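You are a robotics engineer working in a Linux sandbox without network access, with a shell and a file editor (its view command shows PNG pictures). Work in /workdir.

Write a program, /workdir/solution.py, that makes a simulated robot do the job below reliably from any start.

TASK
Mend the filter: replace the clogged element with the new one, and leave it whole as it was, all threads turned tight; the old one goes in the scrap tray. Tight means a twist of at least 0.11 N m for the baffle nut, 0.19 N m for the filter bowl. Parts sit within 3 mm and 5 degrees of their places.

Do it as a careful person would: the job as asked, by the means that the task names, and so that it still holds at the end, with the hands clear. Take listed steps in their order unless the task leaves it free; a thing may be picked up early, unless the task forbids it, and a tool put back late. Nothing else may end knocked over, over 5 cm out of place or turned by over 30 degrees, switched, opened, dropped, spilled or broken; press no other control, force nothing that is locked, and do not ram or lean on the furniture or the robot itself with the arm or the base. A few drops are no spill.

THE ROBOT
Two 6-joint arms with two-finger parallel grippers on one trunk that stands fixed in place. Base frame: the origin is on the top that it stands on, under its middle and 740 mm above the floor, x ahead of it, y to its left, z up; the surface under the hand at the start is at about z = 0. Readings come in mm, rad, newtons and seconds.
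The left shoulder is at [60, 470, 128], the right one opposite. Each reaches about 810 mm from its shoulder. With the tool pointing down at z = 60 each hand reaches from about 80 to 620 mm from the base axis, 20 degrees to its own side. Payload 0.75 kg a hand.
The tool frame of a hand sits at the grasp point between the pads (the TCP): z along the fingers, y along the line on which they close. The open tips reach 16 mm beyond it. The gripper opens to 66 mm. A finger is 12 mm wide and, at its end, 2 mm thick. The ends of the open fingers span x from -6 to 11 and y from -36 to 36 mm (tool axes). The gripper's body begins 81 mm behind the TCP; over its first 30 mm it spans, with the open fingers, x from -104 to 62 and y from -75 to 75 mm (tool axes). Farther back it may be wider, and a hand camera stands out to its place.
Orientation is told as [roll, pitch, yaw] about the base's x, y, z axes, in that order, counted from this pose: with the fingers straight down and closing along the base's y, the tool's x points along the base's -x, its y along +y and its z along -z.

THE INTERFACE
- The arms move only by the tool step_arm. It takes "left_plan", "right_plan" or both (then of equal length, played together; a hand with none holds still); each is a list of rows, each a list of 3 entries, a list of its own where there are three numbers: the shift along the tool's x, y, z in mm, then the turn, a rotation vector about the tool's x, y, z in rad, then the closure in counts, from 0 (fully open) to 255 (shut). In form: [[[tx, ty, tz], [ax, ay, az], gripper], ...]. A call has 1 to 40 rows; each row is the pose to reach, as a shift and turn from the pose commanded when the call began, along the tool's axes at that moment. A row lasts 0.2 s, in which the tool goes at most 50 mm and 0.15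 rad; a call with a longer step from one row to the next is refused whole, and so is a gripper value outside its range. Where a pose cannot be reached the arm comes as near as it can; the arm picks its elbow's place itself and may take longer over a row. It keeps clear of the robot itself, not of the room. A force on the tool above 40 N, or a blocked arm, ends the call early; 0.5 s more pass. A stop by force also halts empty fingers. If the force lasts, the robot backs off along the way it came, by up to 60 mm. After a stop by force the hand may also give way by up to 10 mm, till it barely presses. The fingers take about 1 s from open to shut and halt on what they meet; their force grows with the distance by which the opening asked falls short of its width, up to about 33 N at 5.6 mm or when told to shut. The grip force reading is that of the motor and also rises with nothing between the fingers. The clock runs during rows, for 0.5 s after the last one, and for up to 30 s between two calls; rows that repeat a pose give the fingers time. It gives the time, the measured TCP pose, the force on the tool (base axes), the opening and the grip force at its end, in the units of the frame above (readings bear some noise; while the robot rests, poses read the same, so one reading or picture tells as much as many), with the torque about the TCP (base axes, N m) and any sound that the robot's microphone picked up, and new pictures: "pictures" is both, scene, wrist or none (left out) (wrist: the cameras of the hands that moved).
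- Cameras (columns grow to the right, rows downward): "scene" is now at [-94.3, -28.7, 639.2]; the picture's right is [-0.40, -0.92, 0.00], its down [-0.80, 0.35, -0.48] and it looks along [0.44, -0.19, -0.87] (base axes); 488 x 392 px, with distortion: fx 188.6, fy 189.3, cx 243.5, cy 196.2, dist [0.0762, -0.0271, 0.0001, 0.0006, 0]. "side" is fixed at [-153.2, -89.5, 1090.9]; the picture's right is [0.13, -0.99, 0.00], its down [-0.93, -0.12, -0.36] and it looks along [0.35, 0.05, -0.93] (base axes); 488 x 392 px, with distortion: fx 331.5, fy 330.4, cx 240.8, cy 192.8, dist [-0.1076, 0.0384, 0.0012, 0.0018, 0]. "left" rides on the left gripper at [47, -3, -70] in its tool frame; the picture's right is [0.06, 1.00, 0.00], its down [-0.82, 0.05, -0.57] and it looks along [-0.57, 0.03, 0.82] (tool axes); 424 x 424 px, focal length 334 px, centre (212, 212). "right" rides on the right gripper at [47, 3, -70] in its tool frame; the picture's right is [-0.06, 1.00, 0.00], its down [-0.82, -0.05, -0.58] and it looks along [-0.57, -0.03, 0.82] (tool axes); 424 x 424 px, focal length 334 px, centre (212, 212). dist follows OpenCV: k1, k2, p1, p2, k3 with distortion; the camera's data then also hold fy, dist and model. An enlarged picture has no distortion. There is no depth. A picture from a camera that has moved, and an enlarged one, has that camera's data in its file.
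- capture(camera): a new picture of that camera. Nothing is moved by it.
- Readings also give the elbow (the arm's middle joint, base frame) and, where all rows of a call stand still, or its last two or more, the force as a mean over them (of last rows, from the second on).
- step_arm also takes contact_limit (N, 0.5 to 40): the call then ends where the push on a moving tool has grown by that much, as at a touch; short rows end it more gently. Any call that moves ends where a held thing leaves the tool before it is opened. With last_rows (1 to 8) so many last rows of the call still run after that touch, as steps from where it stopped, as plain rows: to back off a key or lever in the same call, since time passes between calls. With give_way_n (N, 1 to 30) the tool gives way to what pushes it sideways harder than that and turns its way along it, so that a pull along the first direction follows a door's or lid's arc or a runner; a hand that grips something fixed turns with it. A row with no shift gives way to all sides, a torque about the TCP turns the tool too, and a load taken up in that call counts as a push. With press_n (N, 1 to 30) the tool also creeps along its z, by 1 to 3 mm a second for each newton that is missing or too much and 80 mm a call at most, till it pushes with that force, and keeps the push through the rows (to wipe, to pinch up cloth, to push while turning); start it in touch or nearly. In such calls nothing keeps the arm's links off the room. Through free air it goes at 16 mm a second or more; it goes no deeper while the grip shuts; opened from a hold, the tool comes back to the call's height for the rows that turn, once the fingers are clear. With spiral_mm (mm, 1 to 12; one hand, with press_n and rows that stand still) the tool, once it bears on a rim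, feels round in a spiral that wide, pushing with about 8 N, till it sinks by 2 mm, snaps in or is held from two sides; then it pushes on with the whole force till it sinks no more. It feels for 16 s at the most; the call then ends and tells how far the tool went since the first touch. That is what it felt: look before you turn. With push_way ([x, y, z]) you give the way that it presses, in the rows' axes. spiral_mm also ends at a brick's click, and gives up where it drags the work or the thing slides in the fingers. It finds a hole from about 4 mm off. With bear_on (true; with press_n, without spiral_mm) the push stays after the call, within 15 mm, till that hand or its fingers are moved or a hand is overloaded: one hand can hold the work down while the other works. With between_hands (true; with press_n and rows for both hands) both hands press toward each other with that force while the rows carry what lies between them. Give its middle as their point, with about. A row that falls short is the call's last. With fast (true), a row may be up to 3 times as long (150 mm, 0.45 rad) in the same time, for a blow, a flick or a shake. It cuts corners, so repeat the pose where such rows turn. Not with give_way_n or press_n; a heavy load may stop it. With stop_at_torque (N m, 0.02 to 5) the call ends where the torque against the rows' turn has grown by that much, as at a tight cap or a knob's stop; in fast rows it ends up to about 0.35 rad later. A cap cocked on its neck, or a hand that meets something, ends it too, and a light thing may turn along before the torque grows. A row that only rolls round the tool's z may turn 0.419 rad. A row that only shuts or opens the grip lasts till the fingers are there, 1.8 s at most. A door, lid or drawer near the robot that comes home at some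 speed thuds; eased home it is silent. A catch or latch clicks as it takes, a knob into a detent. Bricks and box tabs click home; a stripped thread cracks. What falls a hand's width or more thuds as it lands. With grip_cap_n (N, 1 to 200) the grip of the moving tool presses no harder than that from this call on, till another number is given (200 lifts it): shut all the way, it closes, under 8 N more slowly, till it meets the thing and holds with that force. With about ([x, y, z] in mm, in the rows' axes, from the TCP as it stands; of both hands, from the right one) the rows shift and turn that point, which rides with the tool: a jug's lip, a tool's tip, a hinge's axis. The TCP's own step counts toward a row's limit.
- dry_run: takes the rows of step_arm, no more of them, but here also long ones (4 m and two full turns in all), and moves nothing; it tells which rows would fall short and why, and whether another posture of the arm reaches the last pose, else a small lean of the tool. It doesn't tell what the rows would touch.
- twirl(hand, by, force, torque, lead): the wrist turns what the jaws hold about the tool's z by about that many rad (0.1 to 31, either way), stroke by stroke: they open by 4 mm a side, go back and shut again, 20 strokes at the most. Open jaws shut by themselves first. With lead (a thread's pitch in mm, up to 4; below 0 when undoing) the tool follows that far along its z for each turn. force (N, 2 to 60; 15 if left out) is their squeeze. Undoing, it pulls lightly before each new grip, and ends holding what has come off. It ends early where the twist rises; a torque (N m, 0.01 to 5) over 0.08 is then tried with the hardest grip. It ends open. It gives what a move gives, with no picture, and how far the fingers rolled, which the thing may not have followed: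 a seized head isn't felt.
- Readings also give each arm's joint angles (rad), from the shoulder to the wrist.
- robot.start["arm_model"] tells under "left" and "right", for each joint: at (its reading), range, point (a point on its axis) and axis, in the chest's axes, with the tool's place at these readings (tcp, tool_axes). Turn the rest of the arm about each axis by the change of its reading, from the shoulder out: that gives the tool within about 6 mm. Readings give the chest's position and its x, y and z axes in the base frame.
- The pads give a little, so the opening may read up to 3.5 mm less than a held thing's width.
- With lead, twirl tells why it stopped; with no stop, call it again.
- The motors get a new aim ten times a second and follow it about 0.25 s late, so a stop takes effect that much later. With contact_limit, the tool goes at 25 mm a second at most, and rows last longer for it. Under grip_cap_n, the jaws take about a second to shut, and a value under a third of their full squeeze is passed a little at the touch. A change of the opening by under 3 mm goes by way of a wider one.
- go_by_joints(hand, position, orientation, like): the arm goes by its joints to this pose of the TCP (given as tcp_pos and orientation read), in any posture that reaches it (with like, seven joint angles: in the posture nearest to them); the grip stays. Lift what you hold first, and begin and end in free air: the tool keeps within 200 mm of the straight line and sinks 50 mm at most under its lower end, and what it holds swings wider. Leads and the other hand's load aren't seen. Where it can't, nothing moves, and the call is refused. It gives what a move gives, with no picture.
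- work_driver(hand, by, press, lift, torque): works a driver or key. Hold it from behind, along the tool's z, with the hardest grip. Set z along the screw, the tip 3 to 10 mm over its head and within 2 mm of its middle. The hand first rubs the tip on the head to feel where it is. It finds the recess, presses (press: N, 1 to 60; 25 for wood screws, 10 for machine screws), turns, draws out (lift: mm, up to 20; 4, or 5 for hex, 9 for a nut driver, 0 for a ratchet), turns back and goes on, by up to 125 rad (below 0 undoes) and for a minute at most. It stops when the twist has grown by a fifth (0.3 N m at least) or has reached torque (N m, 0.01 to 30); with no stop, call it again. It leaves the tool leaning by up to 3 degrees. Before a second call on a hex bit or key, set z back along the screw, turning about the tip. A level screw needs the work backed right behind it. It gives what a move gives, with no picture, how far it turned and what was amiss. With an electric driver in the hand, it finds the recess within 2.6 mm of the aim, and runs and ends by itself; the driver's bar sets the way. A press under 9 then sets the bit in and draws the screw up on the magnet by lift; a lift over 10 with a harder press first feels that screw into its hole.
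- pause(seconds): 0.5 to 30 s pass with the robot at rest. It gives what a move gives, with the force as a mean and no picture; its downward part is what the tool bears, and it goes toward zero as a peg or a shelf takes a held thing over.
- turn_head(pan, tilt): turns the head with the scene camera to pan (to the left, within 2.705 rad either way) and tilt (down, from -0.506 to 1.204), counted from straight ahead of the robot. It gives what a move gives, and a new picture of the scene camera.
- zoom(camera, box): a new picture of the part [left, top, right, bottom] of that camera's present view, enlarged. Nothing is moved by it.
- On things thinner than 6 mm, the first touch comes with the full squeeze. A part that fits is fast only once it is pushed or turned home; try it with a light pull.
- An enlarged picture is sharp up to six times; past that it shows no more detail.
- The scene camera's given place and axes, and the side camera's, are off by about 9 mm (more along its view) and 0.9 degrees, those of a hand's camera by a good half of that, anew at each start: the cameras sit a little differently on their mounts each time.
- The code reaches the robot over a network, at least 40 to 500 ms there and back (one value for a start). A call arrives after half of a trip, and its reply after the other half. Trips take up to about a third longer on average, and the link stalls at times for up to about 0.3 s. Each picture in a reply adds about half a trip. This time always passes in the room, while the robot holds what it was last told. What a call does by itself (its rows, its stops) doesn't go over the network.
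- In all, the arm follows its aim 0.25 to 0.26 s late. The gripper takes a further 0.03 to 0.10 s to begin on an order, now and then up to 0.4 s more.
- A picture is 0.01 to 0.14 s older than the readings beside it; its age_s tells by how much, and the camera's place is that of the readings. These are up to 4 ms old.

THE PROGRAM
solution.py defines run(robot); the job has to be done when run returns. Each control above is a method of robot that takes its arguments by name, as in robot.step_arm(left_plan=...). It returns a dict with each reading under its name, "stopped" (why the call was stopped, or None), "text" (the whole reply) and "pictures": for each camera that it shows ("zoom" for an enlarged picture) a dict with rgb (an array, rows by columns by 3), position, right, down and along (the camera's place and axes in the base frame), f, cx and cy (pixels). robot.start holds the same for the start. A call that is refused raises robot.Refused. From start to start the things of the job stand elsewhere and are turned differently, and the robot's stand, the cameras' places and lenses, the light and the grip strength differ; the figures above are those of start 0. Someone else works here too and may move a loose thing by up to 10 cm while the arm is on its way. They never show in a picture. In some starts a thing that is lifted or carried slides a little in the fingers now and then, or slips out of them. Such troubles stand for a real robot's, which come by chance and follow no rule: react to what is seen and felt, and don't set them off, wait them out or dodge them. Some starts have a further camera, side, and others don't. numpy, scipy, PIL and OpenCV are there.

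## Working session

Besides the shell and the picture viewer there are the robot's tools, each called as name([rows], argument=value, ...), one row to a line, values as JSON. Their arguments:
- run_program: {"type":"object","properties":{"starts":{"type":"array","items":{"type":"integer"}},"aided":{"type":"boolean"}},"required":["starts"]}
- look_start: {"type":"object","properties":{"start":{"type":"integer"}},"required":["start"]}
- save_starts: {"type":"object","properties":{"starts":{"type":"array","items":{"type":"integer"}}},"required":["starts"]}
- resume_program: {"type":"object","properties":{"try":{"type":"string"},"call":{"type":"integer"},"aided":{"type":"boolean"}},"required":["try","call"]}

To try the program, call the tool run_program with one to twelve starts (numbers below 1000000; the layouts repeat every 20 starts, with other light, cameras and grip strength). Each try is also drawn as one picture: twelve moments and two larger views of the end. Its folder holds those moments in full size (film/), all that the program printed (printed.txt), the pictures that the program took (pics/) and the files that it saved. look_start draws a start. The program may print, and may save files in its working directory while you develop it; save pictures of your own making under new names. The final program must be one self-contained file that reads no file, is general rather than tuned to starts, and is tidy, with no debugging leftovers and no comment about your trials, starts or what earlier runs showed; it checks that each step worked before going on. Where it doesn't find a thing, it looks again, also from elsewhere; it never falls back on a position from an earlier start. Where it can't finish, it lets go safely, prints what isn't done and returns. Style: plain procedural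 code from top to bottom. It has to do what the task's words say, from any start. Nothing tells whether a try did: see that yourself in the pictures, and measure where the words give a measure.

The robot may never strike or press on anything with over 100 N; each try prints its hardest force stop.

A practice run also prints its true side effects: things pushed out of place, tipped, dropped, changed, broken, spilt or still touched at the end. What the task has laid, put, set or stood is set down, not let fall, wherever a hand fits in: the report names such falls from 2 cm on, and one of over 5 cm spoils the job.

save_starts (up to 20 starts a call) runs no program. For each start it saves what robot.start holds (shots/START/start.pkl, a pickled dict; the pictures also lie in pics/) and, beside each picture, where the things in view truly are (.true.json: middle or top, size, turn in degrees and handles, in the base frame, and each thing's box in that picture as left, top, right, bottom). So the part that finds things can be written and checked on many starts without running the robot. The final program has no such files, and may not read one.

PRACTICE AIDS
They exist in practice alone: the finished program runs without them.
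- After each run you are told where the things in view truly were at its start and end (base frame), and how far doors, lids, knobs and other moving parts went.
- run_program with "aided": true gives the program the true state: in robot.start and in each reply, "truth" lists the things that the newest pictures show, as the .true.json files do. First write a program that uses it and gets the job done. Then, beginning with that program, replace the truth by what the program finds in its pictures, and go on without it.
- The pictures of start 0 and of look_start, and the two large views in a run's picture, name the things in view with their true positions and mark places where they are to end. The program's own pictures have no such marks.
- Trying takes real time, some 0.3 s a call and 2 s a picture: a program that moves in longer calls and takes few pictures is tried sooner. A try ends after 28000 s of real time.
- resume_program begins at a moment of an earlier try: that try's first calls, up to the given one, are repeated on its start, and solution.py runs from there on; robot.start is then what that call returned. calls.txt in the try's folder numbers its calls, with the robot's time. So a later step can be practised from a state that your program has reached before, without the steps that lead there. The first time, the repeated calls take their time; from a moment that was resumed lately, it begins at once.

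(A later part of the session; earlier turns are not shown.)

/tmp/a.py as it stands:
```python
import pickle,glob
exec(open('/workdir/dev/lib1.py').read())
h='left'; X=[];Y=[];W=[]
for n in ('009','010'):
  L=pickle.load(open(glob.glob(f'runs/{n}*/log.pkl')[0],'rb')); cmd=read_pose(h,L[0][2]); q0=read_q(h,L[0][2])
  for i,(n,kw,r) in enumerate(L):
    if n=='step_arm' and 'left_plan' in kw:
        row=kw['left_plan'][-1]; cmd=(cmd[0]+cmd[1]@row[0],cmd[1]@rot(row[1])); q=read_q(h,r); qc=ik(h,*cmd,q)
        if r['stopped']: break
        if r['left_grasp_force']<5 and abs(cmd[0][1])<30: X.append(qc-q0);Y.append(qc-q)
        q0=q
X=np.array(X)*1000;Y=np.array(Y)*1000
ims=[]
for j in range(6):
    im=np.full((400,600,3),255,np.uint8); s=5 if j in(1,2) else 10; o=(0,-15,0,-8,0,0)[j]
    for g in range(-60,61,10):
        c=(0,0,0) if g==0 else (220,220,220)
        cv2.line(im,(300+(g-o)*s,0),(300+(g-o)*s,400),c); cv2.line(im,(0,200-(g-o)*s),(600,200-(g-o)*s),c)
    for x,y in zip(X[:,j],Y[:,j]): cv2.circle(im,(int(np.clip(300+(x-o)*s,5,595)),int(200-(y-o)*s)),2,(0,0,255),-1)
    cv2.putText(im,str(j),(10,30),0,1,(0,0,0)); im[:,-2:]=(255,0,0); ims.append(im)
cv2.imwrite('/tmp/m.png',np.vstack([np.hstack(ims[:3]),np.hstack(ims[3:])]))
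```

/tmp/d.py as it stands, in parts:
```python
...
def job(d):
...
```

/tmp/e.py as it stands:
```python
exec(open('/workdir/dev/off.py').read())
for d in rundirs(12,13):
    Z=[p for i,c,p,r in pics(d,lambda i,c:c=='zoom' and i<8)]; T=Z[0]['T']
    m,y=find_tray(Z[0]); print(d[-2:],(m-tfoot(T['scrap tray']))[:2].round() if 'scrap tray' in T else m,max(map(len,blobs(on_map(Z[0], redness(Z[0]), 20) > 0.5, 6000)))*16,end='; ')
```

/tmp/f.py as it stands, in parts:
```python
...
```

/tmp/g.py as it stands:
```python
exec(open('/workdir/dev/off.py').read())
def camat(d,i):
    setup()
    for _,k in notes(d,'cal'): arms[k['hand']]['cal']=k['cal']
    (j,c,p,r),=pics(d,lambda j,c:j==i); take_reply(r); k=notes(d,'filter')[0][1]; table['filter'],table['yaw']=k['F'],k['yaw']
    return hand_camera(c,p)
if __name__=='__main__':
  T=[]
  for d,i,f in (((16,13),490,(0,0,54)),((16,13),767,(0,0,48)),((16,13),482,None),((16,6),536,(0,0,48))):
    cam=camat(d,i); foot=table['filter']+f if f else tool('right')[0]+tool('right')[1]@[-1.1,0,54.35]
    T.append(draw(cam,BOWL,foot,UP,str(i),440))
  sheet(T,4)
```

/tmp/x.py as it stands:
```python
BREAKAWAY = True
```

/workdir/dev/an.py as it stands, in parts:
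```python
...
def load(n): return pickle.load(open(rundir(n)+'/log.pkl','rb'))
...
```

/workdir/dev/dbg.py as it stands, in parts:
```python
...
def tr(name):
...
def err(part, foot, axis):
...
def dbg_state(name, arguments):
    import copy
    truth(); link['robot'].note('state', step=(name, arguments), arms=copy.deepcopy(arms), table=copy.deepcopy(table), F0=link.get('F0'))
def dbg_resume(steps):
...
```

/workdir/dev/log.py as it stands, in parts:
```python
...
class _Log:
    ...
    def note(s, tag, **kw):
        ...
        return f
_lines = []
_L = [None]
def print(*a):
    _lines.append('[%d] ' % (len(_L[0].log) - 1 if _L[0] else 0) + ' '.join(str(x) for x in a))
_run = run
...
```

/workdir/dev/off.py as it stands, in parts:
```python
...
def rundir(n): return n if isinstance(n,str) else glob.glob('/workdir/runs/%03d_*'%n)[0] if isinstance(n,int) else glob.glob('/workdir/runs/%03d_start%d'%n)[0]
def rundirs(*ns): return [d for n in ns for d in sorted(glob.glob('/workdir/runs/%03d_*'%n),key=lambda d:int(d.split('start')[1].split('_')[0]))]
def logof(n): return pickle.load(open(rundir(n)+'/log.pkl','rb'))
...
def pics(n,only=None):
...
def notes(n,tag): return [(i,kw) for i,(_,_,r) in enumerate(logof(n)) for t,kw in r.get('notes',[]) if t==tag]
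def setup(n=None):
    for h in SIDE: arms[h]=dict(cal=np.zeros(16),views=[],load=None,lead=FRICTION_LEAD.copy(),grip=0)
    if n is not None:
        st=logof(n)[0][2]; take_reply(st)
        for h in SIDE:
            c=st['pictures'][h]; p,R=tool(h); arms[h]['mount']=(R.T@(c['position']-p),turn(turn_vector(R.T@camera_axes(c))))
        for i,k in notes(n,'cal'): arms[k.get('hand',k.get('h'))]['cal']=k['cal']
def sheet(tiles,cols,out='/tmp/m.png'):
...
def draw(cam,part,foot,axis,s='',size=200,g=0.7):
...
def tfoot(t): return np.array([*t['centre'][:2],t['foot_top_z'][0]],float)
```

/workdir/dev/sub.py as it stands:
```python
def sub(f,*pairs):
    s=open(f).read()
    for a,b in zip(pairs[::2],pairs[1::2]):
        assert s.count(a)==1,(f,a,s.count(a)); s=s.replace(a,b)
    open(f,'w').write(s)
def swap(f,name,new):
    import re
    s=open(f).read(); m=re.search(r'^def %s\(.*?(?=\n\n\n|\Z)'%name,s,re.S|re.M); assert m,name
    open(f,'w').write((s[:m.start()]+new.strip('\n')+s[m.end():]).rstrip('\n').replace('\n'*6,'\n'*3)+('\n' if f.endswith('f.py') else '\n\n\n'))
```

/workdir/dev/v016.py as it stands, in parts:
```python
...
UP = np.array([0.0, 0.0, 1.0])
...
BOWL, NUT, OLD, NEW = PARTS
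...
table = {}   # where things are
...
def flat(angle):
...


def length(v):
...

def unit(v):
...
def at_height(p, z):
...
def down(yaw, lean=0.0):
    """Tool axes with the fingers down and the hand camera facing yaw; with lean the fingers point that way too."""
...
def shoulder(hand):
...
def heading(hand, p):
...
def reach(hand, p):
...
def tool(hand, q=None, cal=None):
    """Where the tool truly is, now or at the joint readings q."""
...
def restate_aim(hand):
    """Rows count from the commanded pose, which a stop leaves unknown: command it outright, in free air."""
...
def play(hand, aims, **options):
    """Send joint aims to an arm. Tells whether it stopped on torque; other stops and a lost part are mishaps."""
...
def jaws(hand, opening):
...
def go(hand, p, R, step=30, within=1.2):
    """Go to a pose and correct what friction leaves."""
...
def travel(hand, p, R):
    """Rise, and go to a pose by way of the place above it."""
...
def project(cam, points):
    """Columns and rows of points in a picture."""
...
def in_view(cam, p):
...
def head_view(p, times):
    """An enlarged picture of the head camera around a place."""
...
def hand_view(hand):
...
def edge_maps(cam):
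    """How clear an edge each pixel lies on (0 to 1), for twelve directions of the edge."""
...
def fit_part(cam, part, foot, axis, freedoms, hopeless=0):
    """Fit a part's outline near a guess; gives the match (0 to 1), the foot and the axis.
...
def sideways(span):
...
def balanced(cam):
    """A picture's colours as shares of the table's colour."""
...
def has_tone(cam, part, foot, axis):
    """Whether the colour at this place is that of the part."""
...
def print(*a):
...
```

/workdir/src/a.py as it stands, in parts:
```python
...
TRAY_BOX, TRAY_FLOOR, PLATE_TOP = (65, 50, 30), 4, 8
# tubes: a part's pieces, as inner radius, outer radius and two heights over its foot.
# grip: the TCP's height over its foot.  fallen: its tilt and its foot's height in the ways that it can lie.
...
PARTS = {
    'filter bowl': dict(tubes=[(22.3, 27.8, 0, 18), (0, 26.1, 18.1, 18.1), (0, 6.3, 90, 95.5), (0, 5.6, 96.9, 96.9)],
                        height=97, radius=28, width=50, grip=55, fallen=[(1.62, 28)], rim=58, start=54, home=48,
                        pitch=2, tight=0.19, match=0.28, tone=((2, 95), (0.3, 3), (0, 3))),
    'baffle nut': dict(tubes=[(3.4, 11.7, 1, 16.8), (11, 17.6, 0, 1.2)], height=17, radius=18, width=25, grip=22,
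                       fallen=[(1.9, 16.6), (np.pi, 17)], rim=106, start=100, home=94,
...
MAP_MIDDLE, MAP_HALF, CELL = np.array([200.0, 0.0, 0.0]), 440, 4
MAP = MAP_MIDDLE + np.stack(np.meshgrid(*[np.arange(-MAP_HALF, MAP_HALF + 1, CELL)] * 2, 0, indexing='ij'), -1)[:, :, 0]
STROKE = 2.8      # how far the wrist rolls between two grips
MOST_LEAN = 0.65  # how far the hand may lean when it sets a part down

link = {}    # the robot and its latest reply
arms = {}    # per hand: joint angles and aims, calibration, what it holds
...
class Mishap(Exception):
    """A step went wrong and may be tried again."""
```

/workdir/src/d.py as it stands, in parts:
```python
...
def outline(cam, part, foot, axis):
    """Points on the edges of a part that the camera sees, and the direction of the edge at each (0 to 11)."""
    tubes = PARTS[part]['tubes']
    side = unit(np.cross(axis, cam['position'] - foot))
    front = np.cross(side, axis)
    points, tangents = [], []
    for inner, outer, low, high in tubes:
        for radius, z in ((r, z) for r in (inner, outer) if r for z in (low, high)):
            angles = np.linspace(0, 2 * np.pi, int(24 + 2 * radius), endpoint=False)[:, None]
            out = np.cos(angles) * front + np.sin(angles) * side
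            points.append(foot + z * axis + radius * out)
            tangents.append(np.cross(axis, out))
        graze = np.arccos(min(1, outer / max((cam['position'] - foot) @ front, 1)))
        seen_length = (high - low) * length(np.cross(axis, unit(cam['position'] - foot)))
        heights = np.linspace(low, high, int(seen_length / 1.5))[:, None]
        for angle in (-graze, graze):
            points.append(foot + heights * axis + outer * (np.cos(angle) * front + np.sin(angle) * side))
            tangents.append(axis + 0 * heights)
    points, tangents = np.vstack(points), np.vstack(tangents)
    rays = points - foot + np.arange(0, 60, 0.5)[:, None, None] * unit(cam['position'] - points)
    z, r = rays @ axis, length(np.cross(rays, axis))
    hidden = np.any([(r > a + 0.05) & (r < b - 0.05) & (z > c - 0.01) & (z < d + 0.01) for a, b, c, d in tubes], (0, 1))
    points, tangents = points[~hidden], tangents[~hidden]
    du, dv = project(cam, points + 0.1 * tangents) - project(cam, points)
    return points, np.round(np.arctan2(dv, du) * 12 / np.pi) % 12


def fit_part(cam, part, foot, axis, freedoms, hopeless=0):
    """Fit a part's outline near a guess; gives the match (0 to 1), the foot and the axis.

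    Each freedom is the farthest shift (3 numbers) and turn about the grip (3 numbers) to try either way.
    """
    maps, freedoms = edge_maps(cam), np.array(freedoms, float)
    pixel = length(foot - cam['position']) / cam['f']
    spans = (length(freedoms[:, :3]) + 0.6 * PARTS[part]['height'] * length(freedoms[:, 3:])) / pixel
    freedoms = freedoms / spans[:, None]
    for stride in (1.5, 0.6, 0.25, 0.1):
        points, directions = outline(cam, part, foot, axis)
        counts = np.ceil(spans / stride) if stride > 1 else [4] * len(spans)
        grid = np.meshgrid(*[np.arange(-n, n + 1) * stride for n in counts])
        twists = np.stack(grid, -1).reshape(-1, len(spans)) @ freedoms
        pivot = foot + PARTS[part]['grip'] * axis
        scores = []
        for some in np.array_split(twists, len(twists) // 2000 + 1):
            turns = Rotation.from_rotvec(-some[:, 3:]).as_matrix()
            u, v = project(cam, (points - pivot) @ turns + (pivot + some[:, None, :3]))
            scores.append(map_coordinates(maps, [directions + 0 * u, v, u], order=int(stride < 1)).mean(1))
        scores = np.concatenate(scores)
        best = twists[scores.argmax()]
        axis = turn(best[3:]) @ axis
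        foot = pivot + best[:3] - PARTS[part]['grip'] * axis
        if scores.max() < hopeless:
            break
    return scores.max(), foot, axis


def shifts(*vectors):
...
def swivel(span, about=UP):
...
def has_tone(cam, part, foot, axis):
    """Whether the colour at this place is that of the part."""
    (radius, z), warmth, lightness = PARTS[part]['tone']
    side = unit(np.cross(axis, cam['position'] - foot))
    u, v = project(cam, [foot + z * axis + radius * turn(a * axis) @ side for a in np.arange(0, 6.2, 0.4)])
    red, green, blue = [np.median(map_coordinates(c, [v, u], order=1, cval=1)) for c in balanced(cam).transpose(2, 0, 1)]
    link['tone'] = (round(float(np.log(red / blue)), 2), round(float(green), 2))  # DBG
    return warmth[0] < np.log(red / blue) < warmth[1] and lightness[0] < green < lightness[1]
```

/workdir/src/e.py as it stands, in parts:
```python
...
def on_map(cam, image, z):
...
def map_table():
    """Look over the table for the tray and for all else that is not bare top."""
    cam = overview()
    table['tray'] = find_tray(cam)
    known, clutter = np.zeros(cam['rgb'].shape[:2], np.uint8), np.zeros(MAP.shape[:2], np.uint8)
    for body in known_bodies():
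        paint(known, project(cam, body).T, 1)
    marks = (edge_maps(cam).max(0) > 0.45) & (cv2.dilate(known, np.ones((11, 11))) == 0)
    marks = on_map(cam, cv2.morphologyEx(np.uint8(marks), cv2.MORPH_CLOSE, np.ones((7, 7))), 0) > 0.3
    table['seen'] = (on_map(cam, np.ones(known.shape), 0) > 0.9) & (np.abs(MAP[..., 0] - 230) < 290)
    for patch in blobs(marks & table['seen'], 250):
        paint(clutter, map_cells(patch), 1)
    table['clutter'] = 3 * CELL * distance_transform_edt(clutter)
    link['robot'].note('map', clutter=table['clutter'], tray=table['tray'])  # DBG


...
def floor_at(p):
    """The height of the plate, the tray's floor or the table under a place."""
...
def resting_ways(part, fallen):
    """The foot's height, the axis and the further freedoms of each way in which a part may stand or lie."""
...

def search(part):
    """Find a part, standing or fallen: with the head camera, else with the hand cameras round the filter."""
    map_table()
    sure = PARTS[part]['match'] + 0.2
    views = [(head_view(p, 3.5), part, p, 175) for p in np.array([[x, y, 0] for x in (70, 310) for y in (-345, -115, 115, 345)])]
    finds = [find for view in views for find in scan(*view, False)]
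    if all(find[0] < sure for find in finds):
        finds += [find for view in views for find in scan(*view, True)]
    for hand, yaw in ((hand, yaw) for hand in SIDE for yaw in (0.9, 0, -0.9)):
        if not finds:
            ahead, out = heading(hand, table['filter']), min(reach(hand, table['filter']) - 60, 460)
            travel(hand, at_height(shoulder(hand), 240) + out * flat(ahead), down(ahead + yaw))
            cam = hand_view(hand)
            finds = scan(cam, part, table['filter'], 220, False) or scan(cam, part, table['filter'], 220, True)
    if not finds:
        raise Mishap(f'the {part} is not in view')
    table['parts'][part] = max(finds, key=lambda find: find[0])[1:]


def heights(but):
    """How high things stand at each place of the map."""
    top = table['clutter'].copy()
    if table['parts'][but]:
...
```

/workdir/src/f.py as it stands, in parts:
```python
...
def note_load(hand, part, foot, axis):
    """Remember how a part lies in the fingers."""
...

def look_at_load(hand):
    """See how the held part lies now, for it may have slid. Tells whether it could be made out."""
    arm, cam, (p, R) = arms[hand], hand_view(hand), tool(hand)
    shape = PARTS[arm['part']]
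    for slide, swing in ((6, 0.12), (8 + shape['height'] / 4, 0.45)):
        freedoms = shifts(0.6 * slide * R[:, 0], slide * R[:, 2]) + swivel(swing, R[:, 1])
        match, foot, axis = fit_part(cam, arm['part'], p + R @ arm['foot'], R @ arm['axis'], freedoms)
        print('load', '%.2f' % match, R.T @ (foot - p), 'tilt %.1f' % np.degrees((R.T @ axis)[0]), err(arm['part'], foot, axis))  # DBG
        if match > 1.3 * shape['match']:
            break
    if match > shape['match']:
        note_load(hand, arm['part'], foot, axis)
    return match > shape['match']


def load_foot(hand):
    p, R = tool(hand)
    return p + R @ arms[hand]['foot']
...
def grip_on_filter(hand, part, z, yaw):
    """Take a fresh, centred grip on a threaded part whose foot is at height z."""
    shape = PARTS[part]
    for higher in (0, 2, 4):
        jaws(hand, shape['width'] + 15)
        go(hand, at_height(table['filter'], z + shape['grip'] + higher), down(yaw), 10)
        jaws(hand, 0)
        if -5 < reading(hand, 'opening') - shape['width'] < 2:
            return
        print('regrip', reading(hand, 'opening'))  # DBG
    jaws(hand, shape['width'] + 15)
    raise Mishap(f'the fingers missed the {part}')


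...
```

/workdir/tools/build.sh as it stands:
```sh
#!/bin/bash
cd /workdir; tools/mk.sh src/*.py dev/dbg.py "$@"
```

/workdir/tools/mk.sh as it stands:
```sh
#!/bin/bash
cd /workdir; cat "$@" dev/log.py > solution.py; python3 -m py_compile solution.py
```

View /tmp/m.png

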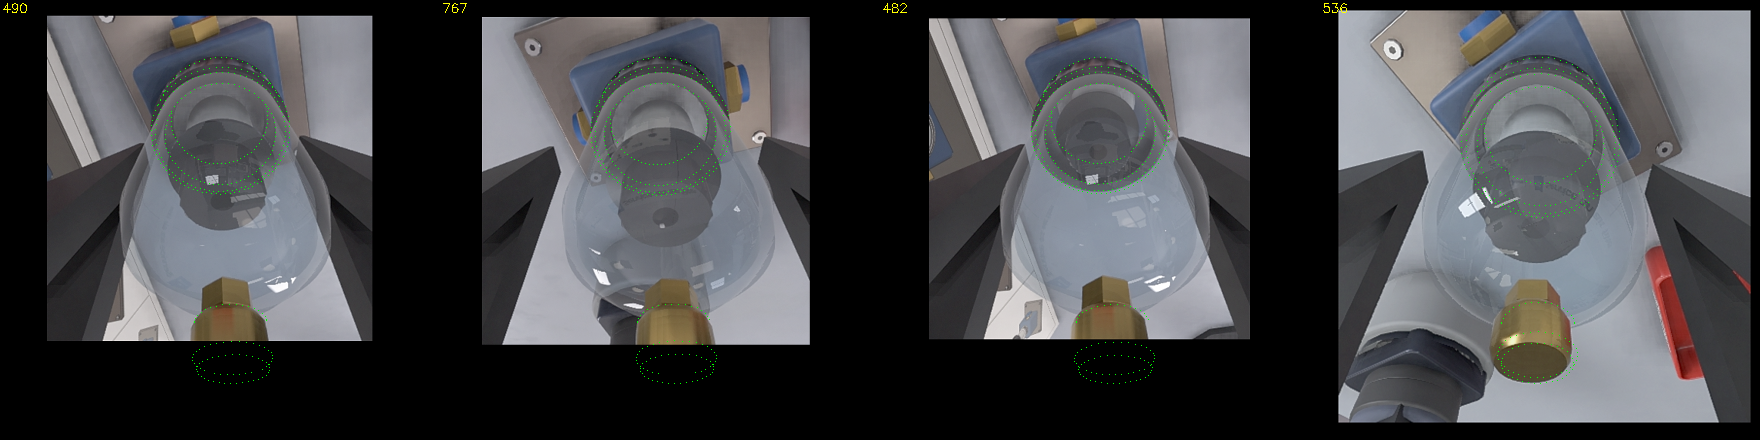

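```bash
cd /workdir && sed -n '2,6p' /tmp/g.py >> dev/off.py && cat > /tmp/h.py <<'E'
exec(open('/workdir/dev/off.py').read())
D=[]
for d in rundirs(15,16):
    L=logof(d); F0=notes(d,'state')[-1][1]['F0']
    for i,(n,k,r) in enumerate(L):
        t=[t for t in r.get('truth',[]) if t['name']==BOWL and 'centre' in t]
        if n=='capture' and i>48 and t and t[0]['tilt']<1:
            cam=camat(d,i); f=tfoot(t[0])-F0+table['filter']
            if length((tool(k['camera'])[0]-f)[:2])<12 and tool(k['camera'])[0][2]-f[2]<135:
                m,f,a=fit_part(cam,BOWL,f,UP,sideways(4)); del cam['edges']; D.append((cam,f,m,tool(k['camera']),d[-11:],i))
pickle.dump(D,open('/tmp/bowl.pkl','wb')); print(len(D))
E
python /tmp/h.py; cat > /tmp/i.py <<'E'
exec(open('/workdir/dev/off.py').read())
D=pickle.load(open('/tmp/bowl.pkl','rb'))[::2]
Z=np.arange(16,99,2.);Rr=np.arange(2,29,0.25); S=np.zeros((len(Z),len(Rr)));N=S.copy()
Z2=np.arange(74,99,.5);R2=np.arange(3,8,.25); S2=np.zeros((len(Z2),len(R2)));N2=S2.copy()
def sc(cam,P,Tg):
    u,v=project(cam,P); du,dv=project(cam,P+.1*Tg)-[u,v]; s=map_coordinates(edge_maps(cam),[np.round(np.arctan2(dv,du)*12/np.pi)%12,v,u],order=1,cval=-1); return np.maximum(s,0),s>=0
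for cam,f,m,*_ in D:
    side=unit(np.cross(UP,cam['position']-f)); front=np.cross(side,UP); g=np.arccos(Rr/((cam['position']-f)@front))[:,None]
    for s in(-1,1):
        a,b=sc(cam,f+Z[:,None,None]*UP+Rr[:,None]*(np.cos(g)*front+s*np.sin(g)*side),UP); S+=a;N+=b
    for an in np.arange(-1.2,1.3,.2):
        o=np.cos(an)*front+np.sin(an)*side; a,b=sc(cam,f+Z2[:,None,None]*UP+R2[:,None]*o,np.cross(UP,o)); S2+=a;N2+=b
    del cam['edges']
S/=N+1;S2/=N2+1
print(' '.join('%d:%.2f(%.2f)'%(z,Rr[s.argmax()],s.max()) for z,s in zip(Z,S)))
print(' '.join('%.1f:%.2f(%.2f)'%(z,R2[s.argmax()],s.max()) for z,s in zip(Z2,S2)))
E
python /tmp/i.py
```

```text
73
16:26.00(0.80) 18:26.00(0.80) 20:26.00(0.80) 22:26.00(0.80) 24:26.00(0.79) 26:26.00(0.79) 28:26.00(0.79) 30:26.00(0.79) 32:26.00(0.78) 34:26.00(0.73) 36:25.75(0.60) 38:25.75(0.56) 40:25.75(0.51) 42:25.75(0.52) 44:25.75(0.52) 46:25.75(0.48) 48:25.75(0.45) 50:25.75(0.43) 52:26.00(0.44) 54:26.00(0.44) 56:26.00(0.44) 58:26.00(0.46) 60:26.00(0.46) 62:26.00(0.47) 64:26.00(0.50) 66:25.75(0.50) 68:25.75(0.53) 70:25.75(0.55) 72:25.50(0.51) 74:25.25(0.42) 76:24.25(0.36) 78:23.75(0.35) 80:24.00(0.24) 82:25.00(0.25) 84:5.00(0.48) 86:5.00(0.48) 88:5.75(0.35) 90:6.25(0.65) 92:6.50(0.72) 94:6.50(0.73) 96:6.25(0.66) 98:5.25(0.28)
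74.0:5.75(0.07) 74.5:6.00(0.07) 75.0:6.25(0.07) 75.5:6.25(0.07) 76.0:6.50(0.07) 76.5:7.00(0.06) 77.0:3.00(0.07) 77.5:3.00(0.08) 78.0:3.00(0.09) 78.5:3.00(0.10) 79.0:3.00(0.11) 79.5:3.00(0.12) 80.0:3.00(0.14) 80.5:3.00(0.19) 81.0:3.00(0.28) 81.5:3.25(0.38) 82.0:3.50(0.46) 82.5:3.75(0.51) 83.0:4.25(0.54) 83.5:4.50(0.55) 84.0:4.75(0.54) 84.5:5.00(0.50) 85.0:5.25(0.43) 85.5:5.50(0.34) 86.0:5.25(0.28) 86.5:5.50(0.23) 87.0:4.25(0.26) 87.5:4.75(0.31) 88.0:5.00(0.37) 88.5:5.25(0.40) 89.0:5.50(0.45) 89.5:5.75(0.47) 90.0:6.25(0.47) 90.5:6.50(0.43) 91.0:6.75(0.35) 91.5:6.50(0.28) 92.0:6.50(0.25) 92.5:6.50(0.25) 93.0:6.50(0.24) 93.5:6.50(0.24) 94.0:4.25(0.25) 94.5:4.50(0.26) 95.0:5.75(0.27) 95.5:6.25(0.32) 96.0:6.50(0.35) 96.5:5.25(0.43) 97.0:5.50(0.51) 97.5:6.00(0.44) 98.0:6.75(0.36) 98.5:7.25(0.29)
```

```bash
cd /workdir && python - <<'E'
exec(open('dev/sub.py').read())
sub('src/a.py','''tubes=[(22.3, 27.8, 0, 18), (0, 26.1, 18.1, 18.1), (0, 6.3, 90, 95.5), (0, 5.6, 96.9, 96.9)],
''','''tubes=[(22.3, 27.8, 0, 18), (0, 26.1, 18.1, 18.1), (25.9, 25.9, 19, 70), (0, 4.8, 84, 89.9),
                               (0, 6.4, 90, 95.7), (0, 5.6, 96.9, 96.9)],
''',"# tubes: a part's pieces, as inner radius, outer radius and two heights over its foot.","# tubes: a part's pieces, as inner radius, outer radius and two heights over its foot; a clear wall has one radius.")
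sub('src/d.py',"for r in (inner, outer) if r for z in (low, high)):","for r in (inner, outer) if r and inner < outer for z in (low, high)):",
"int(seen_length / 1.5))","int(seen_length / 1.2))",
"np.arange(0, 60, 0.5)[:, None, None]","np.geomspace(0.3, 60, 60)[:, None, None]" if 0 else "np.arange(0, 50, 0.5)[:, None, None]",
"    z, r = rays @ axis, length(np.cross(rays, axis))\n","    z, r = rays @ axis, np.hypot(rays @ front, rays @ side)\n",
'''        points, directions = outline(cam, part, foot, axis)
''','''        points, directions = outline(cam, part, foot, axis)
        every = 1 + len(points) // 110 if stride > 1 else 1
        points, directions = points[::every], directions[::every]
''',
"order=int(stride < 1)).mean(1))","order=int(stride < 1), cval=0.2).mean(1))")
E
cat > /tmp/j.py <<'E'
exec(open('/workdir/dev/off.py').read())
D=pickle.load(open('/tmp/bowl.pkl','rb')); out=[]; t0=time.time(); rng=np.random.default_rng(0)
for cam,f,m,(p,R),d,i in D:
    m2,f2,a=fit_part(cam,BOWL,f,UP,sideways(4))
    w=''
    if p[2]-f[2]<70 and i%2:
        s=rng.uniform(-1,1); m3,f3,a3=fit_part(cam,BOWL,f+20*s*UP,UP,shifts(.6*32*R[:,0],32*R[:,2])+swivel(.45,R[:,1])); w='[%.2f %.0f %.0f]'%(m3,length(f3-f),np.degrees(np.arccos(a3[2])))
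    out.append((m2,'%.2f>%.2f z%d%s'%(m,m2,f[2],w))); del cam['edges']
print(time.time()-t0,'; '.join(s for _,s in sorted(out)))
E
python /tmp/j.py
```

```text
171.72908353805542 0.24>0.29 z48[0.33 0 1]; 0.27>0.32 z54[0.36 0 1]; 0.28>0.32 z48; 0.26>0.33 z54; 0.30>0.33 z48; 0.31>0.33 z54; 0.32>0.34 z48; 0.32>0.35 z48; 0.33>0.35 z54[0.42 2 0]; 0.33>0.35 z48; 0.34>0.36 z48[0.41 2 1]; 0.34>0.36 z48[0.42 2 1]; 0.35>0.37 z48[0.45 2 1]; 0.35>0.37 z48[0.43 1 1]; 0.35>0.38 z54[0.41 1 0]; 0.35>0.39 z54[0.40 1 1]; 0.36>0.39 z54; 0.38>0.40 z54; 0.39>0.40 z48[0.41 1 1]; 0.36>0.41 z0; 0.38>0.41 z48; 0.39>0.41 z0[0.50 1 1]; 0.38>0.41 z54[0.42 1 0]; 0.37>0.41 z0[0.42 0 1]; 0.38>0.42 z54[0.42 1 0]; 0.38>0.42 z54; 0.39>0.42 z48[0.43 1 1]; 0.39>0.42 z0; 0.39>0.42 z48; 0.40>0.42 z48[0.43 0 0]; 0.40>0.42 z48; 0.41>0.42 z48[0.44 1 0]; 0.41>0.43 z0[0.49 1 0]; 0.42>0.43 z0; 0.41>0.43 z83[0.47 1 0]; 0.42>0.43 z48; 0.42>0.43 z0[0.46 1 0]; 0.43>0.43 z48; 0.43>0.44 z152[0.55 1 1]; 0.39>0.45 z82; 0.45>0.46 z153[0.57 1 1]; 0.46>0.46 z0; 0.47>0.47 z0; 0.47>0.47 z0; 0.45>0.47 z82[0.51 0 0]; 0.46>0.47 z82; 0.46>0.48 z0; 0.46>0.48 z31[0.59 2 0]; 0.47>0.48 z0; 0.48>0.48 z0[0.49 1 0]; 0.48>0.48 z0; 0.46>0.48 z83; 0.47>0.48 z155[0.56 1 0]; 0.49>0.48 z0; 0.46>0.49 z157[0.56 1 0]; 0.49>0.49 z0; 0.47>0.49 z157[0.56 1 0]; 0.49>0.50 z0; 0.50>0.50 z0; 0.50>0.50 z0; 0.49>0.50 z0[0.50 0 0]; 0.50>0.50 z0; 0.51>0.50 z0; 0.45>0.50 z154; 0.49>0.51 z158[0.57 1 0]; 0.52>0.52 z0; 0.50>0.52 z85; 0.53>0.54 z28[0.57 1 0]; 0.53>0.54 z28[0.58 0 0]; 0.53>0.54 z31; 0.52>0.54 z155[0.58 1 0]; 0.53>0.55 z33[0.57 0 0]; 0.57>0.58 z26[0.59 0 0]
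```

```bash
cd /workdir && python - <<'E'
exec(open('dev/sub.py').read())
sub('src/a.py',"match=0.28","match=0.25","MOST_LEAN = 0.65  # how far the hand may lean when it sets a part down\n","MOST_LEAN = 0.65  # how far the hand may lean when it sets a part down\nSURE = 0.17       # how far a match must pass the least one to end a search\n")
swap('src/f.py','look_at_load','''
def look_at_load(hand):
    """See how the held part lies now, for it may have slid. Tells whether it could be made out."""
    arm, cam, (p, R) = arms[hand], hand_view(hand), tool(hand)
    part, before, seen = arm['part'], (p + R @ arm['foot'], R @ arm['axis']), False
    least = PARTS[part]['match']
    for slide, swing in ((6, 0.12), (8 + PARTS[part]['height'] / 4, 0.45)):
        freedoms = shifts(0.6 * slide * R[:, 0], slide * R[:, 2]) + swivel(swing, R[:, 1])
        match, foot, axis = fit_part(cam, part, *before, freedoms)
        print('load', '%.2f' % match, R.T @ (foot - p), 'tilt %.1f' % np.degrees((R.T @ axis)[0]), err(part, foot, axis))  # DBG
        if match > least:
            note_load(hand, part, foot, axis)
            seen, least = True, match + 0.04
        if match > PARTS[part]['match'] + SURE:
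            break
    return seen
''')
sub('src/f.py','''        jaws(hand, shape['width'] + 15)
        go(hand, at_height(table['filter'], z''','''        jaws(hand, shape['width'] + 15)
        restate_aim(hand)
        go(hand, at_height(table['filter'], z''')
swap('src/e.py','scan','''
def examine(cam, part, foot, axis, freedoms):
    """A list with the match, foot and axis of the part, if it shows near a guess. Old misses count against it."""
    least = PARTS[part]['match']
    match, foot, axis = fit_part(cam, part, foot, axis, freedoms, least)
    match -= 0.1 * sum(name == part and length(foot - place) < 20 for name, place in table['misses'])
    return [(match, foot, axis)] if match > least + 0.09 and has_tone(cam, part, foot, axis) else []


def scan(cam, part, where, fallen):
    """All matches of a part that a picture shows in an area of the map."""
    half, finds = PARTS[part]['height'] / 2, []
    edges = np.argwhere(edge_maps(cam).max(0) > 0.4)[:, ::-1]
    for p in MAP[::14, ::14][(where & (table['clutter'] < 130))[::14, ::14]]:
        near = length(edges - project(cam, p + 15 * UP)) < 45 * cam['f'] / length(p - cam['position'])
        if in_view(cam, p) and near.sum() > 30:
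            for z, axis, freedoms in resting_ways(part, fallen):
                for floor in {floor_at(p + 35 * flat(a)) for a in range(6)}:
                    found = examine(cam, part, at_height(p - half * axis, floor + z), axis, sideways(30) + freedoms)
                    finds += [find for find in found if floor_at(find[1] + half * find[2]) == floor]
    finds = [find for find in finds if length((find[1] + half * find[2] - table['filter'])[:2]) > 40]
    if finds: print('scan', part, fallen, ['%.2f %s' % (m, err(part, f, a)) for m, f, a in sorted(finds, key=lambda f: -f[0])[:3]])  # DBG
    return finds
''')
swap('src/e.py','search','''
def search(part):
    """Find a part, standing or fallen: with the head camera, else with the hand cameras round the filter."""
    map_table()
    shape, middle = PARTS[part], table['filter']
    tiles = np.array([[x, y, 0] for x in (70, 310) for y in (-345, -115, 115, 345)])
    views = [(head_view(p, 3.5), np.abs(MAP - p).max(-1) < 150) for p in tiles]
    finds = [find for cam, tile in views for find in scan(cam, part, tile, False)]
    if all(find[0] < shape['match'] + SURE for find in finds):
        finds += examine(head_view(middle, 4), part, at_height(middle, shape['start']), UP, sideways(5) + shifts(7 * UP))
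        finds += [find for cam, tile in views for find in scan(cam, part, tile & table['changed'], True)]
    for hand, yaw in ((hand, yaw) for hand in SIDE for yaw in (0.9, 0, -0.9)):
        if not finds:
            ahead, out, near = heading(hand, middle), min(reach(hand, middle) - 60, 460), length(MAP - middle) < 200
            travel(hand, at_height(shoulder(hand), 240) + out * flat(ahead), down(ahead + yaw))
            cam = hand_view(hand)
            finds = scan(cam, part, near, False) or scan(cam, part, near & (MAP[..., 0] > middle[0]), True)
    if not finds:
        raise Mishap(f'the {part} is not in view')
    table['parts'][part] = max(finds, key=lambda find: find[0])[1:]
    print('found', part, '%.2f' % max(f[0] for f in finds), err(part, *table['parts'][part]))  # DBG
''')
sub('src/e.py','''    link['robot'].note('map',''','''    change = np.abs(np.log((balanced(cam) + 0.2) / (table.setdefault('first look', balanced(cam)) + 0.2)))
    table['changed'] = CELL * distance_transform_edt(on_map(cam, cv2.blur(change.max(2), (7, 7)), 14) < 0.1) < 36
    link['robot'].note('map', changed=table['changed'],''')
sub('dev/dbg.py',"table=copy.deepcopy(table)","table=copy.deepcopy({k: v for k, v in table.items()})")
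sub('dev/log.py',"    _lines.append('[%d] '","    _lines.append(('{%ds}' % (_tm.time() - _t0) if a[0] in ('==', 'found') else '') + '[%d] '","_lines = []","import time as _tm\n_t0 = _tm.time()\n_lines = []")
E
cat > /tmp/k.py <<'E'
exec(open('/workdir/dev/off.py').read())
d=rundir((15,0)); setup(d); st=notes(d,'state'); i0,k=[s for s in st if s[0]==575][0]; table.update(k['table']); arms.update(k['arms']); table['misses']=[]
Z=[(i,p) for i,c,p,r in pics(d,lambda i,c:c=='zoom' and (575<i<590 or 38<i<45))]; print([i for i,p in Z])
for z in Z[:2]:
    overview=lambda: z[1]; map_table()
print('changed cells',table['changed'][::14,::14].sum())
T=[]
for i,cam in Z[2:]:
    t0=time.time(); f=scan(cam,BOWL,table['changed'],True); f.sort(key=lambda f:-f[0]); print(i,'%.0fs'%(time.time()-t0),[('%.2f'%m,p+48*a,a) for m,p,a in f[:1]],['%.2f'%m for m,p,a in f])
    if f: T.append(draw(cam,BOWL,*f[0][1:],size=300))
T.append(table['changed'][::-1,::-1]*255); sheet(T,6)
E
python /tmp/k.py
```

```text
[44, 578, 579, 580, 581, 582, 583, 584]
changed cells 24
579 87s [('0.38', array([ 174.69, -231.35,   29.64]), array([ 0.92,  0.38, -0.05]))] ['0.38', '0.38', '0.38', '0.38', '0.38', '0.38', '0.37', '0.36', '0.36']
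580 100s [('0.54', array([140.64, 191.25,  25.64]), array([-0.53,  0.85, -0.05]))] ['0.54', '0.39', '0.39', '0.38']
581 50s [('0.53', array([140.88, 191.39,  25.64]), array([-0.53,  0.85, -0.05]))] ['0.53']
582 68s [('0.38', array([ 174.13, -231.13,   29.64]), array([ 0.92,  0.39, -0.05]))] ['0.38', '0.38', '0.38', '0.38', '0.36', '0.36', '0.36', '0.35']
583 71s [('0.51', array([140.52, 191.28,  25.64]), array([-0.53,  0.85, -0.05]))] ['0.51', '0.38', '0.38', '0.38']
584 51s [('0.52', array([140.37, 191.27,  25.64]), array([-0.53,  0.85, -0.05]))] ['0.52', '0.34']
```

View /tmp/m.png

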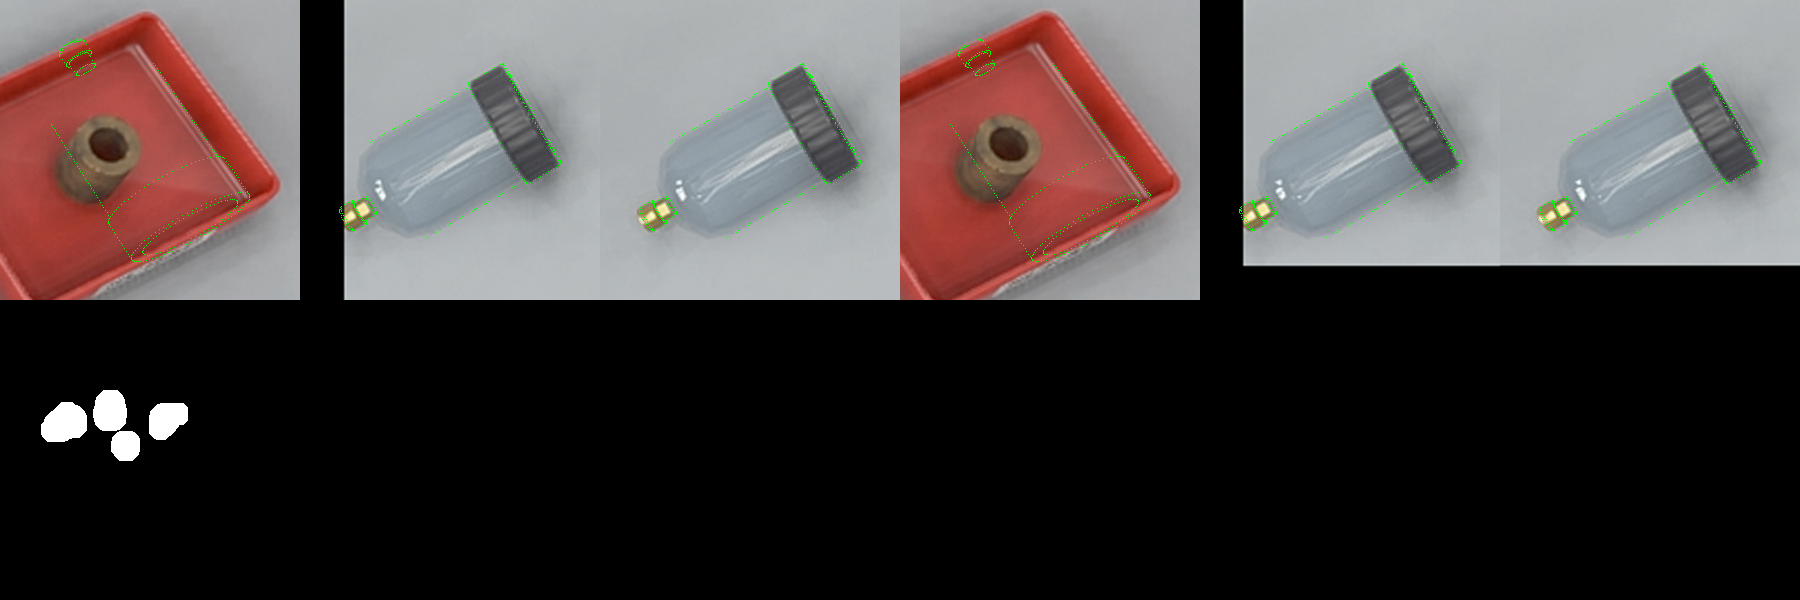

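```bash
cd /workdir && python - <<'E'
exec(open('dev/sub.py').read())
sub('src/e.py',"fit_part(cam, part, foot, axis, freedoms, least)","fit_part(cam, part, foot, axis, freedoms, least + 0.07)")
sub('src/d.py',"    return warmth[0] < np.log(red / blue) < warmth[1] and lightness[0] < green < lightness[1]","    return warmth[0] < np.log(red / blue) < warmth[1] and lightness[0] < green < lightness[1] and red < 1.7 * green")
E
cat > dev/drop.py <<'E'
_move = move; _drop = {}
def move(hand, p, R, *a, **k):
    part = arms[hand]['part']
    if 'rng' not in _drop:
        _drop['rng'] = rng = np.random.default_rng(int(abs(link['robot'].start['right_tcp_pos'][0]) * 10) + SEED)
        _drop['todo'] = [('lay_aside', BOWL), ('lay_aside', NUT), ('scrap', OLD), ('install', NEW), ('install', NUT), ('install', BOWL)]
        _drop['todo'] = [_drop['todo'][i] for i in rng.choice(6, NDROP, replace=False)]
    at, axes = tool(hand); key = (link.get('step'), part)
    if key in _drop['todo'] and length(p - at) > 50 and (_drop['rng'].random() < 0.3 or length((p - at)[:2]) > 50):
        _drop['todo'].remove(key); s = _drop['rng'].uniform(0.2, 0.9)
        _move(hand, at + s * (p - at), axes, *a, **k)
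        arms[hand]['part'] = None; jaws(hand, 60); print('DROP', part, tool(hand)[0] - table['filter']); jaws(hand, 0); link['robot'].pause(seconds=2); print('DROP ->', tr(part)); arms[hand]['part'] = part
        play(hand, [arms[hand]['aim']])
    return _move(hand, p, R, *a, **k)
E
sed -i "s/^    import copy$/    import copy; link['step'] = name/" dev/dbg.py; echo "SEED = 0; NDROP = 2" > /tmp/x.py; tools/build.sh dev/drop.py /tmp/x.py; python -c "import solution"
```

```text
(no output)
```

run_program(starts=[1,3,12,14,15,16,17,18,19], aided=true)

```text
start 1: the program ran to its end; ended at 2406 s after 651 calls; force stops 0; side effects: none; picture: runs/017_start1/film.png
truly, at the start (base frame, mm): new element middle [120.0, 47.0, 18.0], turned -176.0 degrees; baffle nut middle [214.0, 0.0, 102.0], turned -90.0 degrees; filter bowl middle [214.0, 0.0, 97.0], turned -90.0 degrees; clogged element middle [214.0, 0.0, 76.0], turned -90.0 degrees; scrap tray top [202.0, -191.0, 4.0], turned -102.0 degrees; leaflet middle [454.0, 4.0, 133.0], turned -92.0 degrees; scrap tray middle [202.0, -191.0, 15.0], turned -102.0 degrees
truly, at the end (base frame, mm): new element middle [214.0, 0.0, 76.0], turned 174.0 degrees; baffle nut middle [214.0, 0.0, 102.0], turned -102.0 degrees; filter bowl middle [277.0, 428.0, 49.0], turned 92.0 degrees; clogged element middle [199.0, -193.0, 22.0], turned -99.0 degrees; scrap tray top [202.0, -191.0, 4.0], turned -102.0 degrees; leaflet holder middle [529.0, 540.0, 107.0], turned -90.0 degrees; scrap tray middle [202.0, -191.0, 15.0], turned -102.0 degrees
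[651] Not done: screw the bowl on.

start 3: the program ran to its end; ended at 1086 s after 579 calls; force stops 0; side effects: none; picture: runs/017_start3/film.png
truly, at the start (base frame, mm): new element middle [258.0, -80.0, 18.0], turned 20.0 degrees; baffle nut middle [264.0, 0.0, 102.0], turned -90.0 degrees; filter bowl middle [264.0, 0.0, 97.0], turned -90.0 degrees; clogged element middle [264.0, 0.0, 76.0], turned -90.0 degrees; scrap tray top [157.0, -151.0, 4.0], turned -101.0 degrees; leaflet middle [492.0, 115.0, 133.0], turned -92.0 degrees; scrap tray middle [157.0, -151.0, 15.0], turned -101.0 degrees
truly, at the end (base frame, mm): new element middle [264.0, 0.0, 76.0], turned 47.0 degrees; baffle nut middle [264.0, 0.0, 102.0], turned -87.0 degrees; filter bowl middle [264.0, 0.0, 97.0], turned -63.0 degrees; clogged element middle [153.0, -134.0, 18.0], turned 162.0 degrees; scrap tray top [157.0, -150.0, 4.0], turned -101.0 degrees; leaflet holder middle [579.0, 540.0, 107.0], turned -90.0 degrees; scrap tray middle [157.0, -150.0, 15.0], turned -101.0 degrees
[579] The filter is mended.

start 12: the program ran to its end; ended at 1024 s after 488 calls; force stops 0; side effects: af clogged was dropped, not set down; picture: runs/017_start12/film.png
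truly, at the start (base frame, mm): new element middle [102.0, 50.0, 18.0], turned 33.0 degrees; baffle nut middle [214.0, 100.0, 102.0], turned -90.0 degrees; filter bowl middle [214.0, 100.0, 97.0], turned -90.0 degrees; clogged element middle [214.0, 100.0, 76.0], turned -90.0 degrees; scrap tray top [189.0, -96.0, 4.0], turned -93.0 degrees; leaflet middle [435.0, -6.0, 133.0], turned -94.0 degrees; scrap tray middle [189.0, -96.0, 15.0], turned -93.0 degrees
truly, at the end (base frame, mm): new element middle [214.0, 100.0, 76.0], turned -20.0 degrees; baffle nut middle [214.0, 100.0, 102.0], turned -36.0 degrees; filter bowl middle [214.0, 100.0, 97.0], turned -61.0 degrees; clogged element middle [185.0, -68.0, 22.0], turned -79.0 degrees; scrap tray top [189.0, -96.0, 4.0], turned -93.0 degrees; leaflet holder middle [529.0, 640.0, 107.0], turned -90.0 degrees
[488] The filter is mended.

start 14: the program ran to its end; ended at 1114 s after 538 calls; force stops 0; side effects: none; picture: runs/017_start14/film.png
truly, at the start (base frame, mm): new element middle [120.0, 171.0, 18.0], turned 155.0 degrees; baffle nut middle [214.0, 50.0, 102.0], turned -90.0 degrees; filter bowl middle [214.0, 50.0, 97.0], turned -90.0 degrees; clogged element middle [214.0, 50.0, 76.0], turned -90.0 degrees; scrap tray top [145.0, -203.0, 4.0], turned -89.0 degrees; leaflet middle [388.0, -10.0, 133.0], turned -92.0 degrees; scrap tray middle [145.0, -203.0, 15.0], turned -89.0 degrees
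truly, at the end (base frame, mm): new element middle [214.0, 49.0, 76.0], turned 133.0 degrees; baffle nut middle [214.0, 50.0, 102.0], turned -137.0 degrees; filter bowl middle [214.0, 50.0, 97.0], turned -59.0 degrees; clogged element middle [143.0, -198.0, 22.0], turned -25.0 degrees; scrap tray top [145.0, -203.0, 4.0], turned -89.0 degrees; leaflet holder middle [529.0, 590.0, 107.0], turned -90.0 degrees; scrap tray middle [145.0, -203.0, 15.0], turned -89.0 degrees
[538] The filter is mended.

start 15: the program ran to its end; ended at 2242 s after 736 calls; force stops 1, the hardest at 43 N; side effects: af clogged was dropped, not set down; picture: runs/017_start15/film.png
truly, at the start (base frame, mm): new element middle [343.0, -41.0, 18.0], turned -132.0 degrees; baffle nut middle [314.0, 50.0, 102.0], turned -90.0 degrees; filter bowl middle [314.0, 50.0, 97.0], turned -90.0 degrees; clogged element middle [314.0, 50.0, 76.0], turned -90.0 degrees; scrap tray top [223.0, -119.0, 4.0], turned -109.0 degrees; scrap tray middle [223.0, -119.0, 15.0], turned -109.0 degrees; leaflet middle [546.0, 68.0, 133.0], turned -79.0 degrees
truly, at the end (base frame, mm): new element middle [315.0, 50.0, 76.0], turned -126.0 degrees; baffle nut middle [314.0, 50.0, 102.0], turned -103.0 degrees; filter bowl middle [314.0, 50.0, 97.0], turned -74.0 degrees; clogged element middle [583.0, -245.0, 18.0], turned -42.0 degrees; scrap tray top [223.0, -119.0, 4.0], turned -109.0 degrees; scrap tray middle [223.0, -119.0, 15.0], turned -109.0 degrees
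[736] Not done: put the clogged element in the tray.

start 16: the program ran to its end; ended at 1036 s after 558 calls; force stops 0; side effects: none; picture: runs/017_start16/film.png
truly, at the start (base frame, mm): new element middle [140.0, 172.0, 18.0], turned 130.0 degrees; baffle nut middle [264.0, 100.0, 102.0], turned -90.0 degrees; filter bowl middle [264.0, 100.0, 97.0], turned -90.0 degrees; clogged element middle [264.0, 100.0, 76.0], turned -90.0 degrees; scrap tray top [251.0, -140.0, 4.0], turned -69.0 degrees; scrap tray middle [251.0, -140.0, 15.0], turned -69.0 degrees; leaflet middle [532.0, 125.0, 133.0], turned -93.0 degrees
truly, at the end (base frame, mm): new element middle [264.0, 100.0, 76.0], turned 144.0 degrees; baffle nut middle [264.0, 100.0, 102.0], turned -155.0 degrees; filter bowl middle [264.0, 100.0, 97.0], turned -64.0 degrees; clogged element middle [248.0, -134.0, 22.0], turned -100.0 degrees; scrap tray top [251.0, -139.0, 4.0], turned -69.0 degrees; scrap tray middle [251.0, -139.0, 15.0], turned -69.0 degrees; leaflet holder middle [579.0, 640.0, 107.0], turned -90.0 degrees
[558] The filter is mended.

start 17: the program ran to its end; ended at 1180 s after 593 calls; force stops 0; side effects: none; picture: runs/017_start17/film.png
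truly, at the start (base frame, mm): new element middle [228.0, 137.0, 18.0], turned 126.0 degrees; baffle nut middle [214.0, 50.0, 102.0], turned -90.0 degrees; filter bowl middle [214.0, 50.0, 97.0], turned -90.0 degrees; clogged element middle [214.0, 50.0, 76.0], turned -90.0 degrees; scrap tray top [204.0, -157.0, 4.0], turned -121.0 degrees; scrap tray middle [204.0, -157.0, 15.0], turned -121.0 degrees; leaflet middle [512.0, 15.0, 133.0], turned -91.0 degrees
truly, at the end (base frame, mm): new element middle [215.0, 50.0, 76.0], turned 96.0 degrees; baffle nut middle [214.0, 50.0, 102.0], turned -89.0 degrees; filter bowl middle [214.0, 50.0, 97.0], turned -57.0 degrees; clogged element middle [205.0, -158.0, 22.0], turned -99.0 degrees; scrap tray top [204.0, -157.0, 4.0], turned -121.0 degrees; leaflet holder middle [529.0, 590.0, 107.0], turned -90.0 degrees; scrap tray middle [204.0, -157.0, 15.0], turned -121.0 degrees
[593] The filter is mended.

start 18: the program ran to its end; ended at 1720 s after 273 calls; force stops 0; side effects: none; picture: runs/017_start18/film.png
truly, at the start (base frame, mm): new element middle [225.0, 200.0, 18.0], turned -154.0 degrees; baffle nut middle [264.0, 100.0, 102.0], turned -90.0 degrees; filter bowl middle [264.0, 100.0, 97.0], turned -90.0 degrees; clogged element middle [264.0, 100.0, 76.0], turned -90.0 degrees; scrap tray top [137.0, -101.0, 4.0], turned -118.0 degrees; leaflet holder middle [579.0, 640.0, 107.0], turned -90.0 degrees; leaflet middle [456.0, 30.0, 133.0], turned -87.0 degrees
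truly, at the end (base frame, mm): new element middle [225.0, 200.0, 18.0], turned -154.0 degrees; baffle nut middle [264.0, 100.0, 102.0], turned -90.0 degrees; filter bowl middle [-59.0, 124.0, 27.0], turned -95.0 degrees; clogged element middle [264.0, 100.0, 76.0], turned -90.0 degrees; scrap tray top [137.0, -101.0, 4.0], turned -118.0 degrees; leaflet holder middle [579.0, 640.0, 107.0], turned -90.0 degrees
wl off, take the nut off, put the clogged element in the tray, fit the new element, screw the nut on, screw the bowl on.

start 19: the program ran to its end; ended at 512 s after 248 calls; force stops 6, the hardest at 51 N; side effects: none; picture: runs/017_start19/film.png
truly, at the start (base frame, mm): new element middle [176.0, 140.0, 18.0], turned 46.0 degrees; baffle nut middle [164.0, 0.0, 102.0], turned -90.0 degrees; filter bowl middle [164.0, 0.0, 97.0], turned -90.0 degrees; clogged element middle [164.0, 0.0, 76.0], turned -90.0 degrees; scrap tray top [115.0, -166.0, 4.0], turned -68.0 degrees; leaflet middle [354.0, -32.0, 133.0], turned -95.0 degrees; scrap tray middle [115.0, -166.0, 15.0], turned -68.0 degrees
truly, at the end (base frame, mm): new element middle [176.0, 140.0, 18.0], turned 46.0 degrees; baffle nut middle [232.0, 294.0, 9.0], turned 4.0 degrees; filter bowl middle [36.0, 158.0, 49.0], turned -79.0 degrees; clogged element middle [164.0, 0.0, 76.0], turned -84.0 degrees; scrap tray top [115.0, -166.0, 4.0], turned -68.0 degrees; leaflet holder middle [479.0, 540.0, 107.0], turned -90.0 degrees; scrap tray middle [115.0, -166.0, 15.0], turned -68.0 degrees
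[248] Not done: put the clogged element in the tray, fit the new element, screw the nut on, screw the bowl on.
```

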